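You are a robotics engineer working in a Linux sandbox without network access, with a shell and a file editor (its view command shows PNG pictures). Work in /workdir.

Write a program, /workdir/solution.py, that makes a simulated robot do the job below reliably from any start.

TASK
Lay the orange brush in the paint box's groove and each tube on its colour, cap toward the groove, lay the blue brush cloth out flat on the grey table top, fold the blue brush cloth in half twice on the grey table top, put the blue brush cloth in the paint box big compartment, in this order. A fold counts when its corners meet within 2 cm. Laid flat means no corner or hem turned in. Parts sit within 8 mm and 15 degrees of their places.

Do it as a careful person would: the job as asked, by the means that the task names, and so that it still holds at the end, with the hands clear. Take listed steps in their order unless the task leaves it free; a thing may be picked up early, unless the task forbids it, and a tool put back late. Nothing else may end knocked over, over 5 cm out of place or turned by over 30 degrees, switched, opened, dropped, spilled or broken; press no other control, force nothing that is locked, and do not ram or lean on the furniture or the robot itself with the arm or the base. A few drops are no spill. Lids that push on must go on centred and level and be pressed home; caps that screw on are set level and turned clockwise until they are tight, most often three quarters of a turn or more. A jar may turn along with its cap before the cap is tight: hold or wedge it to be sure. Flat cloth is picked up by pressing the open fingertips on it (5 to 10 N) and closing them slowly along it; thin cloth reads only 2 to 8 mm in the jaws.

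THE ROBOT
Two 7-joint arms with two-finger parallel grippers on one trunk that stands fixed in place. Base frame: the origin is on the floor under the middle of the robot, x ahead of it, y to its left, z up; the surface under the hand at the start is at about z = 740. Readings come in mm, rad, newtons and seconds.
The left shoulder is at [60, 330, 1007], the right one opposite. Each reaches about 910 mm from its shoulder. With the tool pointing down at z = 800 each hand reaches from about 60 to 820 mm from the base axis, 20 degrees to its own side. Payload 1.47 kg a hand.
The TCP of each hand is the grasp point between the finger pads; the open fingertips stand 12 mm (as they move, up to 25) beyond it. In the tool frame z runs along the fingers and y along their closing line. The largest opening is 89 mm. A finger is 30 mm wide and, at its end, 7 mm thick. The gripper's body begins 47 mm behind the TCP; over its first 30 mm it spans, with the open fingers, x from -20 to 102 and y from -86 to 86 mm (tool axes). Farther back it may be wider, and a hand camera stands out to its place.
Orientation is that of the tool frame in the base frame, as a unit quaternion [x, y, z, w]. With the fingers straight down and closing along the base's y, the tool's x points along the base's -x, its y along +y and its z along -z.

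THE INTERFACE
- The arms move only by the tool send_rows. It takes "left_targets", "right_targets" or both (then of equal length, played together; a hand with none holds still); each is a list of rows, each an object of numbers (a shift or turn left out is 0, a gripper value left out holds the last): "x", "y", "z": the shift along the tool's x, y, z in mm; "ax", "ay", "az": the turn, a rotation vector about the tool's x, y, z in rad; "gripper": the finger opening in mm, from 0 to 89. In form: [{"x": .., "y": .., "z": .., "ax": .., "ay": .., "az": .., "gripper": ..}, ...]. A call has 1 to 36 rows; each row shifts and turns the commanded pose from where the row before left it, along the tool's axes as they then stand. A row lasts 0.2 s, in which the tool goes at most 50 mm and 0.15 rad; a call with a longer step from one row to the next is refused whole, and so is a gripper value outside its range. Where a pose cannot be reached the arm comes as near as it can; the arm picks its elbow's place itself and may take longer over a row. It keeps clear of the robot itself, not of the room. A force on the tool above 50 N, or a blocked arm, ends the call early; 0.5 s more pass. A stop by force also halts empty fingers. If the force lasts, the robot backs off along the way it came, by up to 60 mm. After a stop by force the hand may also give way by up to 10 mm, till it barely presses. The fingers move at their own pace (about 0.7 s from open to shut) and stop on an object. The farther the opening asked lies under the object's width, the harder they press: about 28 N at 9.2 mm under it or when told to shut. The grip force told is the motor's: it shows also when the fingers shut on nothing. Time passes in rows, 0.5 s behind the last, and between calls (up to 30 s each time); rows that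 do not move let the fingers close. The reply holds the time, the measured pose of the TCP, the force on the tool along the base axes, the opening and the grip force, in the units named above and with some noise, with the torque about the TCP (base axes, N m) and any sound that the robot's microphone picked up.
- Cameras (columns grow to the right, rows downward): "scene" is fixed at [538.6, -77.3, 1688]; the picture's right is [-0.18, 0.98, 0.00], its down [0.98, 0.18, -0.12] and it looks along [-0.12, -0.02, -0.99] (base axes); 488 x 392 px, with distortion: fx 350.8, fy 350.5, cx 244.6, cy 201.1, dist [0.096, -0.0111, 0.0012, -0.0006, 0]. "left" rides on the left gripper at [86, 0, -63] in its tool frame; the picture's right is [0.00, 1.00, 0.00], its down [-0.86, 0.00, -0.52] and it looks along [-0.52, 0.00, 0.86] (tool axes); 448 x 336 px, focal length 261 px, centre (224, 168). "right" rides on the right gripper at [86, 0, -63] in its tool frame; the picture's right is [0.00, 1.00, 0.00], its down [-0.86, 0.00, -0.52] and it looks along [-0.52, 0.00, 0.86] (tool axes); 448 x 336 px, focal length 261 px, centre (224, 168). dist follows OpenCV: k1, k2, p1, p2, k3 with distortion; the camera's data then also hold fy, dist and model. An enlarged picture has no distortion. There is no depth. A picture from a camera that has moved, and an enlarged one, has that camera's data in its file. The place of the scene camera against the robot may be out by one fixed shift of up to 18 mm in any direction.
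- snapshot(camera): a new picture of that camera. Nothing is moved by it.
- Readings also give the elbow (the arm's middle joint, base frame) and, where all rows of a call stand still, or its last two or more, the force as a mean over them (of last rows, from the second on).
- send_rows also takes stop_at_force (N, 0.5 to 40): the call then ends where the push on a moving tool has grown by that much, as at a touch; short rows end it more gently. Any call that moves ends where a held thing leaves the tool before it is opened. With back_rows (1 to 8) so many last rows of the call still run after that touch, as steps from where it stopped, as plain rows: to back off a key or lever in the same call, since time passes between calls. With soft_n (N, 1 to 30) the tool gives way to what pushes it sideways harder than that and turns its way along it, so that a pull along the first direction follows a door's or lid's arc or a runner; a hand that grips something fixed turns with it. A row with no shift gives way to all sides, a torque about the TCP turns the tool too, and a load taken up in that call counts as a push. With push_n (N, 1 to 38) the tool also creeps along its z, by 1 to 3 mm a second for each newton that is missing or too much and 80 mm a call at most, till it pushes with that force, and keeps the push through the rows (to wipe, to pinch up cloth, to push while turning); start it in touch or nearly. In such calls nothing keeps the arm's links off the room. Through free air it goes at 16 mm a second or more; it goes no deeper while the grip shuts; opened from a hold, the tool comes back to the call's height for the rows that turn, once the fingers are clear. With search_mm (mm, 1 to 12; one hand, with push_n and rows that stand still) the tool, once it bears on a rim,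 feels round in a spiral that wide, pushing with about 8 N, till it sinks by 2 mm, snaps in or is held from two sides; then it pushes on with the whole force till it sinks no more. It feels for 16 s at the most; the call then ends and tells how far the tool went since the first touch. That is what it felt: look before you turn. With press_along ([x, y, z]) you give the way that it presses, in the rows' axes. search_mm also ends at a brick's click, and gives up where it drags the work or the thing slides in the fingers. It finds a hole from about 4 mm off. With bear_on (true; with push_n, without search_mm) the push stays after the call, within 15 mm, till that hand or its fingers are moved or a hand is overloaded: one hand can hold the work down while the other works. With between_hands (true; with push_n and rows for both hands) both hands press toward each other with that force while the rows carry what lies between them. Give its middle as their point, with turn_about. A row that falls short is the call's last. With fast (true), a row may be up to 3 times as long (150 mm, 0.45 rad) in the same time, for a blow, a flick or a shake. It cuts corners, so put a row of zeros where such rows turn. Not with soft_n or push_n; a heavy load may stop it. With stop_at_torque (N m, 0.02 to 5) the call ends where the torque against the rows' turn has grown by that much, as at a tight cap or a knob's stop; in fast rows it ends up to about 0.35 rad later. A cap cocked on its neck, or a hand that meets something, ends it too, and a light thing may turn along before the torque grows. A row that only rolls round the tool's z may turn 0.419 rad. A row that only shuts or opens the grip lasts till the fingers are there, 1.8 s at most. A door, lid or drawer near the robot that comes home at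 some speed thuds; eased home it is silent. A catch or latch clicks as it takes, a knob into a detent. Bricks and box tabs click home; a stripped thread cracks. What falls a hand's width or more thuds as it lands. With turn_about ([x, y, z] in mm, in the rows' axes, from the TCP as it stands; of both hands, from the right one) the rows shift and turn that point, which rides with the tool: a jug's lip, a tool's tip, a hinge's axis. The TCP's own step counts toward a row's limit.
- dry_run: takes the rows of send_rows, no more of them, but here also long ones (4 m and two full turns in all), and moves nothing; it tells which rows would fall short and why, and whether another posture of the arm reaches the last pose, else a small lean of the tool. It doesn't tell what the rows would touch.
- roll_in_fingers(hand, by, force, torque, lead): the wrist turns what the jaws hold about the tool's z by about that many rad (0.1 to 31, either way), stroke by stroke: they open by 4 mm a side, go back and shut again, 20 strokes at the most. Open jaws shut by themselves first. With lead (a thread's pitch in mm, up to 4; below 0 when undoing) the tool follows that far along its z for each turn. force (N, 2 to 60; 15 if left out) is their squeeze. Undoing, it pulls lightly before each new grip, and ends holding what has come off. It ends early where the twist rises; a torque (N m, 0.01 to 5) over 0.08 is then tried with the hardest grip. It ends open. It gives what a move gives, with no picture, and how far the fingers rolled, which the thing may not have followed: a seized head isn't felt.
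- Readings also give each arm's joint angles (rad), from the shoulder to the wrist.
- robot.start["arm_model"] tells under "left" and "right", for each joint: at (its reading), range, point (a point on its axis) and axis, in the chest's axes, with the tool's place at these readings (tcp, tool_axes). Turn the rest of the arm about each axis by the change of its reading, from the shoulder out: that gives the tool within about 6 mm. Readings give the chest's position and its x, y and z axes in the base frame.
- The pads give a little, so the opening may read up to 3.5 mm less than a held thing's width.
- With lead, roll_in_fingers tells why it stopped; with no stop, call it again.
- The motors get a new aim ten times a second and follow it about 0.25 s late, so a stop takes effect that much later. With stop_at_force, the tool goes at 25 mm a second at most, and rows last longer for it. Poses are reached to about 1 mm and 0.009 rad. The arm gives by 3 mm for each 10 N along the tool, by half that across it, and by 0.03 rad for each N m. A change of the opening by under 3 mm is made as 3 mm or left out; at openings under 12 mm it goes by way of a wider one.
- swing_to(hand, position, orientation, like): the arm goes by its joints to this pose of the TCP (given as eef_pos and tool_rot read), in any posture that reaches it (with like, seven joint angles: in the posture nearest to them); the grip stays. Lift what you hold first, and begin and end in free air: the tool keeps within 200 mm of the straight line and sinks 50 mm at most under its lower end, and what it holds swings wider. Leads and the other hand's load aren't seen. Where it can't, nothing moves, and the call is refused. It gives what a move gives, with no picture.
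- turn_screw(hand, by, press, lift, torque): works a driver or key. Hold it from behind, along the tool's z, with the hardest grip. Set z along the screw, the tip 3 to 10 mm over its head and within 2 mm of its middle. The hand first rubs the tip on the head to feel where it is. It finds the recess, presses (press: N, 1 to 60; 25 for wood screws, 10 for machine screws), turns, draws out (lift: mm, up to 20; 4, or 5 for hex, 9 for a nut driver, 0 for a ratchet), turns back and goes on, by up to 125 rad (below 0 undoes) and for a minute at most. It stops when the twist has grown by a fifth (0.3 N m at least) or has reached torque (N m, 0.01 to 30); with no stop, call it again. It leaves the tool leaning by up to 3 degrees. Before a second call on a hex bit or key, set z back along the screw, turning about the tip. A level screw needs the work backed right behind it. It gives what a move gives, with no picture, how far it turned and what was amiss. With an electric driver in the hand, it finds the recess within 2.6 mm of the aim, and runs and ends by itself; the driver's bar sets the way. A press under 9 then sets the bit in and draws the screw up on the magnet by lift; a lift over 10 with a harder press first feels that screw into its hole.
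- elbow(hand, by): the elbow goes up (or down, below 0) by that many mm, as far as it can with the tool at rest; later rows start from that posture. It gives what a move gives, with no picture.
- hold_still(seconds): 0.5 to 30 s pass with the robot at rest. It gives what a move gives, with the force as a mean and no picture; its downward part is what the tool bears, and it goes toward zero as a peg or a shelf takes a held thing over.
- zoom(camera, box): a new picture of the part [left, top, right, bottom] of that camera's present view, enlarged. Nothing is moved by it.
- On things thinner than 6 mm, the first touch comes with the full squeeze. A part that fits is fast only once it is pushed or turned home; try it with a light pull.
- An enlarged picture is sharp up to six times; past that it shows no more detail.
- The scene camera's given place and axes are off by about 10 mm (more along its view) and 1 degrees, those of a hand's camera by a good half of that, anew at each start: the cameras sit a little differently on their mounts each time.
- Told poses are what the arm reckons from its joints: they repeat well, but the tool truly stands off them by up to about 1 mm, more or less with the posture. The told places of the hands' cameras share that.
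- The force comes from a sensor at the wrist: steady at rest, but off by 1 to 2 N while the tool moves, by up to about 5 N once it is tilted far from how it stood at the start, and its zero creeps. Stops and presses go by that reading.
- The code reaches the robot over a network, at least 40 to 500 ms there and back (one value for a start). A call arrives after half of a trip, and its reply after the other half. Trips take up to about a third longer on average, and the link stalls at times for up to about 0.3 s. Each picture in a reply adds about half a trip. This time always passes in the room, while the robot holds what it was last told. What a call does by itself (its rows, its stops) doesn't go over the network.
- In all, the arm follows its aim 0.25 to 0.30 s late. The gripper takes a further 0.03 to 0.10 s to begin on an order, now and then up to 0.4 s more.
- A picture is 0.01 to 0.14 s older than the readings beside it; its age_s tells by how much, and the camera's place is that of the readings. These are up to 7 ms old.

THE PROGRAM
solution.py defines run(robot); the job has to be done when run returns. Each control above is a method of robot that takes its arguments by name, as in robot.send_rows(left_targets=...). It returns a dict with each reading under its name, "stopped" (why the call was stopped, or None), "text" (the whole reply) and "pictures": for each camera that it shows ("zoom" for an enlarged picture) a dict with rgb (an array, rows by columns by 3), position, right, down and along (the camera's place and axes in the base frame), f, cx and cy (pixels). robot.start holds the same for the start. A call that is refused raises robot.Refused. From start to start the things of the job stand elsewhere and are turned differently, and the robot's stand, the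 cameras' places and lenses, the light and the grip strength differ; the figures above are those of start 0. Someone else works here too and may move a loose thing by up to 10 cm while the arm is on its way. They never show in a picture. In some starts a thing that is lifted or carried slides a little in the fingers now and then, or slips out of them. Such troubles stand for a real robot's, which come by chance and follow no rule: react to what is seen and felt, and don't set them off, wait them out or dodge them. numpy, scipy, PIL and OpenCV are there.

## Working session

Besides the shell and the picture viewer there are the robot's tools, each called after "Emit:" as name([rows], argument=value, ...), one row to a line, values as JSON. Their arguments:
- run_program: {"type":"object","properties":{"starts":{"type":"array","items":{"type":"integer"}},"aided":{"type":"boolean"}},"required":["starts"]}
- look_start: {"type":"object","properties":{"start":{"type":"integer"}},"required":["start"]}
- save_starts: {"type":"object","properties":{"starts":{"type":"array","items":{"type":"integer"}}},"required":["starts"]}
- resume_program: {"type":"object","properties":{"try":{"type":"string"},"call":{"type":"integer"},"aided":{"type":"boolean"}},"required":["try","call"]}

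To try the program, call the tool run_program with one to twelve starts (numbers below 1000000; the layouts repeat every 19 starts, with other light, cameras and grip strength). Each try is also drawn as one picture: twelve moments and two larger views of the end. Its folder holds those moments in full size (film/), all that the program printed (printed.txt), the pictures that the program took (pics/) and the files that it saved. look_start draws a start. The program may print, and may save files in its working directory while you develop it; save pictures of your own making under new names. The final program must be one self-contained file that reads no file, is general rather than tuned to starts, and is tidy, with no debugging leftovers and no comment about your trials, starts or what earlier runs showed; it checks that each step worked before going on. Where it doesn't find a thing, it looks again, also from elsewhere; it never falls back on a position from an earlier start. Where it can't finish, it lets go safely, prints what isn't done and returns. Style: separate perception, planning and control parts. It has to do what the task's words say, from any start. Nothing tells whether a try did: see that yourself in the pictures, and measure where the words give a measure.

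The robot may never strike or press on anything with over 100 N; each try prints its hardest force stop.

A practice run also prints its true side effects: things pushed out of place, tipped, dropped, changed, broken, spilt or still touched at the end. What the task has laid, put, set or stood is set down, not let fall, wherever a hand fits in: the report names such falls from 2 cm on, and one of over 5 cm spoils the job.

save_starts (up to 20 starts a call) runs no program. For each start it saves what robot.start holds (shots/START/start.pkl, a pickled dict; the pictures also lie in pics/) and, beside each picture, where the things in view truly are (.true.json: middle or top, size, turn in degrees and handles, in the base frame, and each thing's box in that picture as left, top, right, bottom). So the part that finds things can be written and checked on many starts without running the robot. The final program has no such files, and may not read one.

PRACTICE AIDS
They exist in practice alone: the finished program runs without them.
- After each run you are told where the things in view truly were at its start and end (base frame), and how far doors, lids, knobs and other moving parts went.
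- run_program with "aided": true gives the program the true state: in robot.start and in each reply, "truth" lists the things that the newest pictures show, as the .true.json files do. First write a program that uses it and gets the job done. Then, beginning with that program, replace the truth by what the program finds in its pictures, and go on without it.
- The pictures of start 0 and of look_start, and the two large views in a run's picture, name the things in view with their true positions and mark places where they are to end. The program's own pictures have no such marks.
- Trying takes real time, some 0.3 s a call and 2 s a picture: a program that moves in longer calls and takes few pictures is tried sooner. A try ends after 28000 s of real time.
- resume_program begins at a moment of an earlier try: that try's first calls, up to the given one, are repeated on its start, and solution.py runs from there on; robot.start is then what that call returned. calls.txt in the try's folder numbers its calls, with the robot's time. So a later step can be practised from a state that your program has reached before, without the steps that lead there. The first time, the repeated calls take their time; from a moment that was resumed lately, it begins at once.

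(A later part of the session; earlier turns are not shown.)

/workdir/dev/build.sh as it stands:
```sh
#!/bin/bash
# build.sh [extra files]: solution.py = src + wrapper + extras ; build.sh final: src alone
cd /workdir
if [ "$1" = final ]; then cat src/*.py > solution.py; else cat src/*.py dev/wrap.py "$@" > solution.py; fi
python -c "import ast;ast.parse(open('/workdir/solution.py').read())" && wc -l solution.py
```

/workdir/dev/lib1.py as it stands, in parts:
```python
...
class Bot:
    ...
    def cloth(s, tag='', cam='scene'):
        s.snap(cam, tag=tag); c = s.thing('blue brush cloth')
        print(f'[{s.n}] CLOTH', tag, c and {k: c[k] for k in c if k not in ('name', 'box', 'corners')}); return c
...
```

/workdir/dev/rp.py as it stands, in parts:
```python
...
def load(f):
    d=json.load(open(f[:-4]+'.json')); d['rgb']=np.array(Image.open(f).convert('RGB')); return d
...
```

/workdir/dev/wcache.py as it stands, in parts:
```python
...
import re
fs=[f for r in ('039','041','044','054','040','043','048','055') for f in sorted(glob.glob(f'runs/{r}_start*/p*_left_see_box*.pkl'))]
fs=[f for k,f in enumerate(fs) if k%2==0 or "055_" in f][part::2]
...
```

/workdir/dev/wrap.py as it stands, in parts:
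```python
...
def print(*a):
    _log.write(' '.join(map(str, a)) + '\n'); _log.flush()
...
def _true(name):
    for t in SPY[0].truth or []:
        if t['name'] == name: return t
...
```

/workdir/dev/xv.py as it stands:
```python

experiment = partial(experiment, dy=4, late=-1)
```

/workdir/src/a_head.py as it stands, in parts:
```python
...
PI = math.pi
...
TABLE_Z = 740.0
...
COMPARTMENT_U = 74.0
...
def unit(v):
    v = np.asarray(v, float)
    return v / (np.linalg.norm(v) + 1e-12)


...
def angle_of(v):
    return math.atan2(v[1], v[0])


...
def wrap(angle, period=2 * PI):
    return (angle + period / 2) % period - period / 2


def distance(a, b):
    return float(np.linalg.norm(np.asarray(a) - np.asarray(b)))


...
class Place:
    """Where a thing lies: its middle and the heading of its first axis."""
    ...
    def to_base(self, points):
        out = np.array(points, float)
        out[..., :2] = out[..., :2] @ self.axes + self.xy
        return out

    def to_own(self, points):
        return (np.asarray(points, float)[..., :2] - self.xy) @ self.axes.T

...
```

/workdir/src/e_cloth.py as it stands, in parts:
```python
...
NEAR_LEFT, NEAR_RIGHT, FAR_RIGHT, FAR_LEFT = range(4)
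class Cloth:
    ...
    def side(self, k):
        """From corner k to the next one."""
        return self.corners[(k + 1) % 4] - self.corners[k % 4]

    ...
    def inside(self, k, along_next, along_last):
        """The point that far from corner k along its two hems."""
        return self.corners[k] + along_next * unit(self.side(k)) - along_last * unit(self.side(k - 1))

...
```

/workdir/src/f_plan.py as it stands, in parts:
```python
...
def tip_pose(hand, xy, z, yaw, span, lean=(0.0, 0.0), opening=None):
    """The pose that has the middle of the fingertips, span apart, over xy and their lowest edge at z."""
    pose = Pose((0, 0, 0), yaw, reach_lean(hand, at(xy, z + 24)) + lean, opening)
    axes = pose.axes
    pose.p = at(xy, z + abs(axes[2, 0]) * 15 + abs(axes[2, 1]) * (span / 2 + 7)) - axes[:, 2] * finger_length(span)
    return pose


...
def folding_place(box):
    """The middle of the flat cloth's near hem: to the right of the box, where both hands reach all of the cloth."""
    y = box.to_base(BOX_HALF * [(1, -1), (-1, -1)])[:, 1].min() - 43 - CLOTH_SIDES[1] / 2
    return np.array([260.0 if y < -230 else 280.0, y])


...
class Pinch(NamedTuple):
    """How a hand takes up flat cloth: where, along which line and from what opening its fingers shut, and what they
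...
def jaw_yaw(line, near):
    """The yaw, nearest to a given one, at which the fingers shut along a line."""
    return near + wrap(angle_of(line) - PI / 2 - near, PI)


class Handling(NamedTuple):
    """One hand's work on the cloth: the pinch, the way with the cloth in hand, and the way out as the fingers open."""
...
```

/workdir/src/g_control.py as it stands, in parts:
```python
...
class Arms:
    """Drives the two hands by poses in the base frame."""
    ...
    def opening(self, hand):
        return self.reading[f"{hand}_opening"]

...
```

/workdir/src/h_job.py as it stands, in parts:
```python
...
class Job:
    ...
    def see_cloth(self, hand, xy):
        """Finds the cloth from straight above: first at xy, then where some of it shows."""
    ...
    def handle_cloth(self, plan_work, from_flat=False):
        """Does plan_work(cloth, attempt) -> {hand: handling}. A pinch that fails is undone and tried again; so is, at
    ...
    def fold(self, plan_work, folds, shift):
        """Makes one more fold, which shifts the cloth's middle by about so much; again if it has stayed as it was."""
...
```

View /workdir/v/a.png

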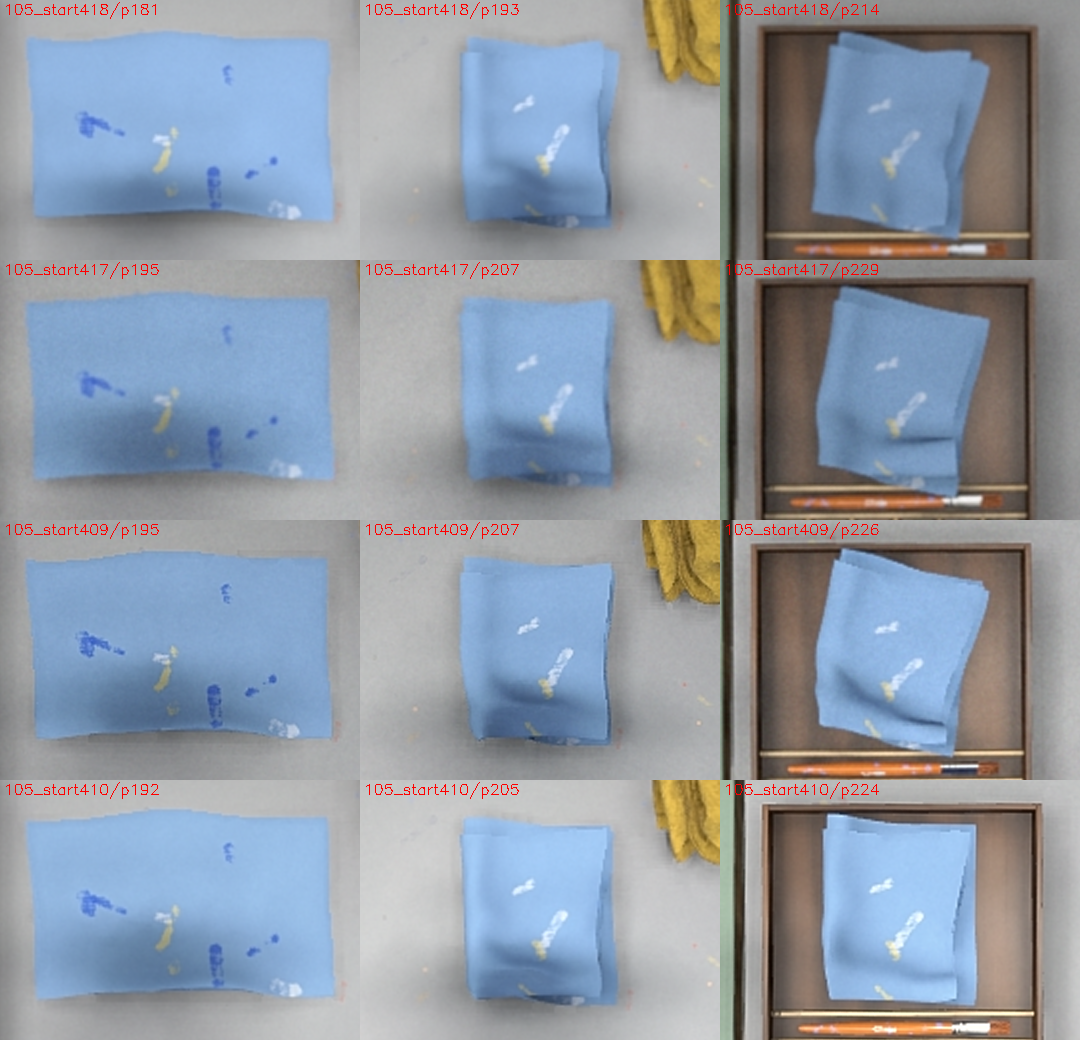

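```bash
cd /workdir; cat > dev/st.py <<'E'
import sys, glob, pickle, re
out = {}
for r in sys.argv[1:]:
    D = pickle.load(open(sorted(glob.glob(f'runs/{r}/p*.pkl'))[-1], 'rb')); m = re.match(r'CAL \[(\S+) +(\S+)\] (\S+)', open(f'runs/{r}/log.txt').read())
    S = [l.split()[0] for l in open(f'runs/{r}/calls.txt') if 'snapshot' in l]
    print(r, 'snapshots', S[-8:], sorted(glob.glob(f'runs/{r}/p*close.pkl'))[-1][-20:], file=sys.stderr)
    out[int(r[-3:])] = dict(mounts={k: v.round(5).tolist() for k, v in D['mounts'].items()}, balances={k: v.round(3).tolist() for k, v in D['balances'].items()}, box=[float(x) for x in m.groups()])
print('\n\nSTATES =', out)
E
python dev/st.py $(cd runs; ls -d 105_*) > dev/states.py; cat > dev/x20.py <<'E'


def out(*a): sys.stdout.write(' '.join(map(str, a)) + '\n')
def fmt(v): return ','.join(str(int(x)) for x in np.round(v))
def rep(job, tag):
    t = _true('blue brush cloth'); C = np.array(t['own_corners'], float)
    c = job.cloth; own = job.box.to_own(c.rim) - (COMPARTMENT_U, 0)
    out(tag, *[fmt(p - C[1]) for p in C[[2, 3, 0]]], f'max {max(distance(a, b) for a in C for b in C):.0f}', 'top', int(t['top_z']), 'ang %.0f' % np.degrees(wrap(angle_of(c.side(1) - c.side(3)) - job.box.yaw, PI / 2)), 'u', fmt([own[:, 0].min(), own[:, 0].max()]), 'v', fmt([own[:, 1].min(), own[:, 1].max()]))
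def restore(robot, n):
    job = Job(robot); S = STATES[n]
    for k in S['mounts']: job.eyes.mounts[k] = np.array(S['mounts'][k]); job.eyes.balances[k] = np.array(S['balances'][k])
    job.box = Place(S['box'][:2], math.radians(S['box'][2])); return job
def carry_exp(robot, n, plan=carry_to_box, **kw):
    job = restore(robot, n)
    job.see_cloth('right', folding_place(job.box) + (210, -70)); rep(job, 'f2')
    job.handle_cloth(partial(plan, box=job.box, **kw))
    job.see_cloth('left', job.box.to_base((COMPARTMENT_U, 0))); rep(job, 'box')
E
cat > dev/v.sh <<'E'
#!/bin/bash
cd /workdir; printf '\nexperiment = partial(%s)\n' "$1" > dev/xv.py; dev/build.sh dev/states.py dev/x20.py dev/xv.py >/dev/null
E
dev/v.sh "carry_exp, n=418"; sed -n 1,60p src/a_head.py | grep -n "COMPART\|RIM_Z\|RIB_Z\|FLOOR_Z\|BOX_HALF"
```

```text
34:BOX_HALF = np.array([178.0, 135.0])
36:FLOOR_Z = TABLE_Z + 6.0
37:RIB_Z = FLOOR_Z + 8.0
38:RIM_Z = TABLE_Z + 26.0
46:COMPARTMENT_U = 74.0
47:COMPARTMENT_HALF = np.array([98.0, 129.0])
54:TUBE_Z = FLOOR_Z + 8.0
56:BRUSH_Z = FLOOR_Z + 6.0105_start409 snapshots ['155', '162', '164', '173', '176', '178', '188', '190'] /p212_left_close.pkl
105_start410 snapshots ['150', '156', '158', '167', '170', '172', '182', '184'] /p210_left_close.pkl
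105_start411 snapshots ['148', '154', '156', '165', '168', '170', '180', '183'] /p202_left_close.pkl
105_start412 snapshots ['165', '171', '173', '182', '185', '187', '197', '199'] /p222_left_close.pkl
105_start413 snapshots ['153', '159', '161', '170', '173', '175', '185', '187'] /p209_left_close.pkl
105_start414 snapshots ['163', '170', '172', '181', '184', '186', '196', '198'] /p220_left_close.pkl
105_start415 snapshots ['148', '154', '156', '165', '169', '171', '181', '183'] /p207_left_close.pkl
105_start416 snapshots ['146', '152', '154', '163', '166', '168', '178', '180'] /p200_left_close.pkl
105_start417 snapshots ['156', '163', '165', '174', '177', '180', '192', '194'] p213_right_close.pkl
105_start418 snapshots ['143', '149', '151', '160', '163', '166', '177', '179'] p199_right_close.pkl
105_start419 snapshots ['144', '150', '152', '161', '165', '167', '177', '180'] /p198_left_close.pkl
105_start420 snapshots ['160', '166', '168', '177', '180', '182', '192', '194'] /p219_left_close.pkl
```

Emit:
resume_program(try="105_start418", call=160, aided=true)

```text
start 418: the program ran to its end; ended at 463 s after 15 calls; force stops 0; side effects: none; picture: runs/106_start418/film.png
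truly, at the start (base frame, mm): white small tube middle [548.0, 146.0, 754.0], turned -90.0 degrees; yellow small tube middle [444.0, 14.0, 754.0], turned 90.0 degrees; red small tube middle [548.0, 15.0, 754.0], turned 90.0 degrees; green small tube middle [444.0, 146.0, 754.0], turned -90.0 degrees; blue small tube middle [496.0, 14.0, 754.0], turned 90.0 degrees; black small tube middle [496.0, 146.0, 754.0], turned -90.0 degrees; blue brush cloth middle [714.0, 22.0, 747.0], its own corners [[559.0, 201.0, 751.0], [513.0, -79.0, 741.0], [867.0, -151.0, 741.0], [907.0, 149.0, 741.0]], 100% lying open; grey table top top [573.0, -370.0, 740.0], turned 90.0 degrees; paint box big compartment top [512.0, 80.0, 746.0], turned -90.0 degrees; canvas key middle [493.0, 319.0, 759.0], turned -180.0 degrees; canvas key middle [441.0, 319.0, 759.0], turned -180.0 degrees; canvas key middle [389.0, 319.0, 759.0], turned -180.0 degrees; key rest middle [415.0, 355.0, 748.0], turned -90.0 degrees; canvas key middle [337.0, 319.0, 759.0], turned -180.0 degrees; canvas key middle [493.0, 399.0, 759.0], turned -180.0 degrees; canvas key middle [441.0, 399.0, 759.0], turned -180.0 degrees
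truly, at the end (base frame, mm): white small tube middle [323.0, 184.0, 754.0], turned -4.0 degrees; yellow small tube middle [324.0, 143.0, 754.0], turned -2.0 degrees; red small tube middle [324.0, 103.0, 754.0], turned 1.0 degrees; green small tube middle [324.0, 61.0, 754.0], turned 0.0 degrees; blue small tube middle [323.0, 17.0, 754.0], turned 3.0 degrees; black small tube middle [323.0, -25.0, 754.0], turned 4.0 degrees; orange brush middle [397.0, 77.0, 752.0], turned -90.0 degrees; blue brush cloth middle [512.0, 89.0, 751.0], its own corners [[609.0, 42.0, 762.0], [602.0, 23.0, 747.0], [601.0, 22.0, 748.0], [600.0, 21.0, 750.0]], 26% lying open; grey table top top [573.0, -370.0, 740.0], turned 90.0 degrees; paint box big compartment top [512.0, 80.0, 746.0], turned -90.0 degrees; folded t-shirt middle [385.0, -793.0, 771.0], turned -89.0 degrees; folded t-shirt middle [394.0, -788.0, 750.0], turned -91.0 degrees; yellow t-shirt middle [644.0, -530.0, 775.0], its own corners (two of the hem, then the upper outer ends) [[564.0, -525.0, 742.0], [639.0, -507.0, 741.0], [661.0, -628.0, 741.0], [584.0, -457.0, 743.0]], the middle of its top edge [736.0, -582.0, 742.0], 17% lying open; paint box middle [438.0, 81.0, 753.0], turned -90.0 degrees
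f2 3,-1,2 0,-11,2 11,6,3 max 20 top 765 ang -1 u -123,70 v -494,-335
box -1,-1,1 -2,-2,3 7,19,15 max 26 top 782 ang 7 u -93,102 v -75,96
```

```bash
cd /workdir; cat >> dev/x20.py <<'E'
def fold_exp(robot, n, plan=second_fold, **kw):
    job = restore(robot, n)
    job.see_cloth('right', folding_place(job.box) + (210, 0))
    C = np.array(_true('blue brush cloth')['own_corners'], float); out('f1', fmt(C[3] - C[0]), fmt(C[2] - C[1]), fmt(job.cloth.lengths))
    ph = Arms.pinch
    def pinch(self, p): r = ph(self, p); out('o', self.opening('right')); return r
    Arms.pinch = pinch
    job.fold(partial(plan, **kw), 2, (0, -70)); rep(job, 'f2')
def fold2v(cloth, attempt, bite=57.0, along=90, turn=0.12, over=7, lean=0.75, force=9):
    inward = unit(cloth.side(NEAR_LEFT) - cloth.side(FAR_RIGHT))
    start = cloth.inside(FAR_LEFT, along, 0) + (bite - 3) * inward
    end = cloth.inside(FAR_RIGHT, 0, along) - (bite - over) * inward
    pinch = Pinch("right", start, inward, jaw_yaw(inward, -PI), opening=bite + 11, at_edge=True, force=force + min(attempt, 3), least=2.9, most=12.6)
    def pose(xy, up, share, opening=None):
        return tip_pose("right", xy, TABLE_Z + 10 + up, pinch.yaw + turn * share, opening or 6, -lean * share * inward, opening)
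    arc = ((0.12, 38), (0.3, 77), (0.5, 90), (0.75, 58), (0.9, 22), (1, 0))
    out = ((3.5, 0, 1, 14), (14, 0.5, 0.8, 35), (26, 1, 0.6, 53), (47, 3, 0.4, 53), (67, 28, 0.2, 53), (47, 90, 0, 53))
    return {'right': Handling(pinch, [pose(start + share * (end - start), up, share) for share, up in arc], [pose(end + on * inward, up, share, opening) for on, up, share, opening in out])}
E
dev/v.sh "fold_exp, n=418"
```

```text
(no output)
```

Emit:
resume_program(try="105_start418", call=149, aided=true)

```text
start 418: the program ran to its end; ended at 427 s after 13 calls; force stops 0; side effects: none; picture: runs/107_start418/film.png
truly, at the start (base frame, mm): white small tube middle [548.0, 146.0, 754.0], turned -90.0 degrees; yellow small tube middle [444.0, 14.0, 754.0], turned 90.0 degrees; red small tube middle [548.0, 15.0, 754.0], turned 90.0 degrees; green small tube middle [444.0, 146.0, 754.0], turned -90.0 degrees; blue small tube middle [496.0, 14.0, 754.0], turned 90.0 degrees; black small tube middle [496.0, 146.0, 754.0], turned -90.0 degrees; blue brush cloth middle [714.0, 22.0, 747.0], its own corners [[559.0, 201.0, 751.0], [513.0, -79.0, 741.0], [867.0, -151.0, 741.0], [907.0, 149.0, 741.0]], 100% lying open; grey table top top [573.0, -370.0, 740.0], turned 90.0 degrees; paint box big compartment top [512.0, 80.0, 746.0], turned -90.0 degrees; canvas key middle [493.0, 319.0, 759.0], turned -180.0 degrees; canvas key middle [441.0, 319.0, 759.0], turned -180.0 degrees; canvas key middle [389.0, 319.0, 759.0], turned -180.0 degrees; key rest middle [415.0, 355.0, 748.0], turned -90.0 degrees; canvas key middle [337.0, 319.0, 759.0], turned -180.0 degrees; canvas key middle [493.0, 399.0, 759.0], turned -180.0 degrees; canvas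 key middle [441.0, 399.0, 759.0], turned -180.0 degrees
truly, at the end (base frame, mm): white small tube middle [323.0, 184.0, 754.0], turned -4.0 degrees; yellow small tube middle [324.0, 143.0, 754.0], turned -2.0 degrees; red small tube middle [324.0, 103.0, 754.0], turned 1.0 degrees; green small tube middle [324.0, 61.0, 754.0], turned 0.0 degrees; blue small tube middle [323.0, 17.0, 754.0], turned 3.0 degrees; black small tube middle [323.0, -25.0, 754.0], turned 4.0 degrees; orange brush middle [397.0, 77.0, 752.0], turned -90.0 degrees; blue brush cloth middle [486.0, -331.0, 746.0], its own corners [[575.0, -399.0, 746.0], [567.0, -401.0, 741.0], [570.0, -402.0, 743.0], [567.0, -411.0, 744.0]], 27% lying open; grey table top top [573.0, -370.0, 740.0], turned 90.0 degrees; paint box big compartment top [512.0, 80.0, 746.0], turned -90.0 degrees; canvas key middle [389.0, 399.0, 759.0], turned -180.0 degrees; canvas key middle [441.0, 399.0, 759.0], turned -180.0 degrees; canvas key middle [493.0, 399.0, 759.0], turned -180.0 degrees; key rest middle [415.0, 355.0, 748.0], turned -90.0 degrees; canvas key middle [337.0, 319.0, 759.0], turned -180.0 degrees; canvas key middle [389.0, 319.0, 759.0], turned -180.0 degrees
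f1 -6,-1,2 3,0,2 304,184,307,177
o 5.9
f2 3,-1,2 0,-10,3 8,2,5 max 15 top 770 ang -1 u -123,69 v -492,-332
```

```bash
cd /workdir; dev/build.sh final; cmp solution.py final_105.py && echo same; for d in runs/105_*; do echo -n "${d: -3} "; ls $d/*.pkl | sed -E 's/.*p[0-9]+_//; s/.pkl//; s/left_see_box/B/; s/left_close/l/; s/right_close/r/; s/(left|right)_see_cloth/C/' | tr -d '\n'; echo; done
```

```text
1685 solution.py
same
409 ClrCCBlBlBlBlBlBlBlBClrClrlrCrCBlBC
410 ClrCBlBlBlBlBlBlBlBClrClrlrCrCBlBC
411 ClrCBlBlBlBlBlBlBlBClrClrlrCrCBlBC
412 CClrCBlBlBlBlBlBlBlBlBlBClrClrlrCrCBlBC
413 ClCCCBlBlBlBlBlBlBlBClrClrlrCrCBlBC
414 ClrCBlBlBlBlBlBlBlBlBClrClrlrCrCBlBC
415 ClrCBlBlBlBlBlBlBlBClrClrlrCrCBlBC
416 ClrCBlBlBlBlBlBlBlBClrClrlrCrCBlBC
417 CClrCBlBlBlBlBlBlBlBlBClrClrlrCrCBrBC
418 ClrCBlBlBlBlBlBlBlBClrClrlrCrCBrBC
419 ClrCBlBlBlBlBlBlBlBClrClrlrCrCBlBC
420 CClrCBlBlBlBlBlBlBlBlBClrClrlrCrCBlBC
```

```bash
cd /workdir && cmp solution.py final_105.py && echo same && wc -l solution.py && python -c "import ast;ast.parse(open('solution.py').read());print('ok')" && ls runs | tail -5
```

```text
same
1685 solution.py
ok
105_start418
105_start419
105_start420
106_start418
107_start418
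```

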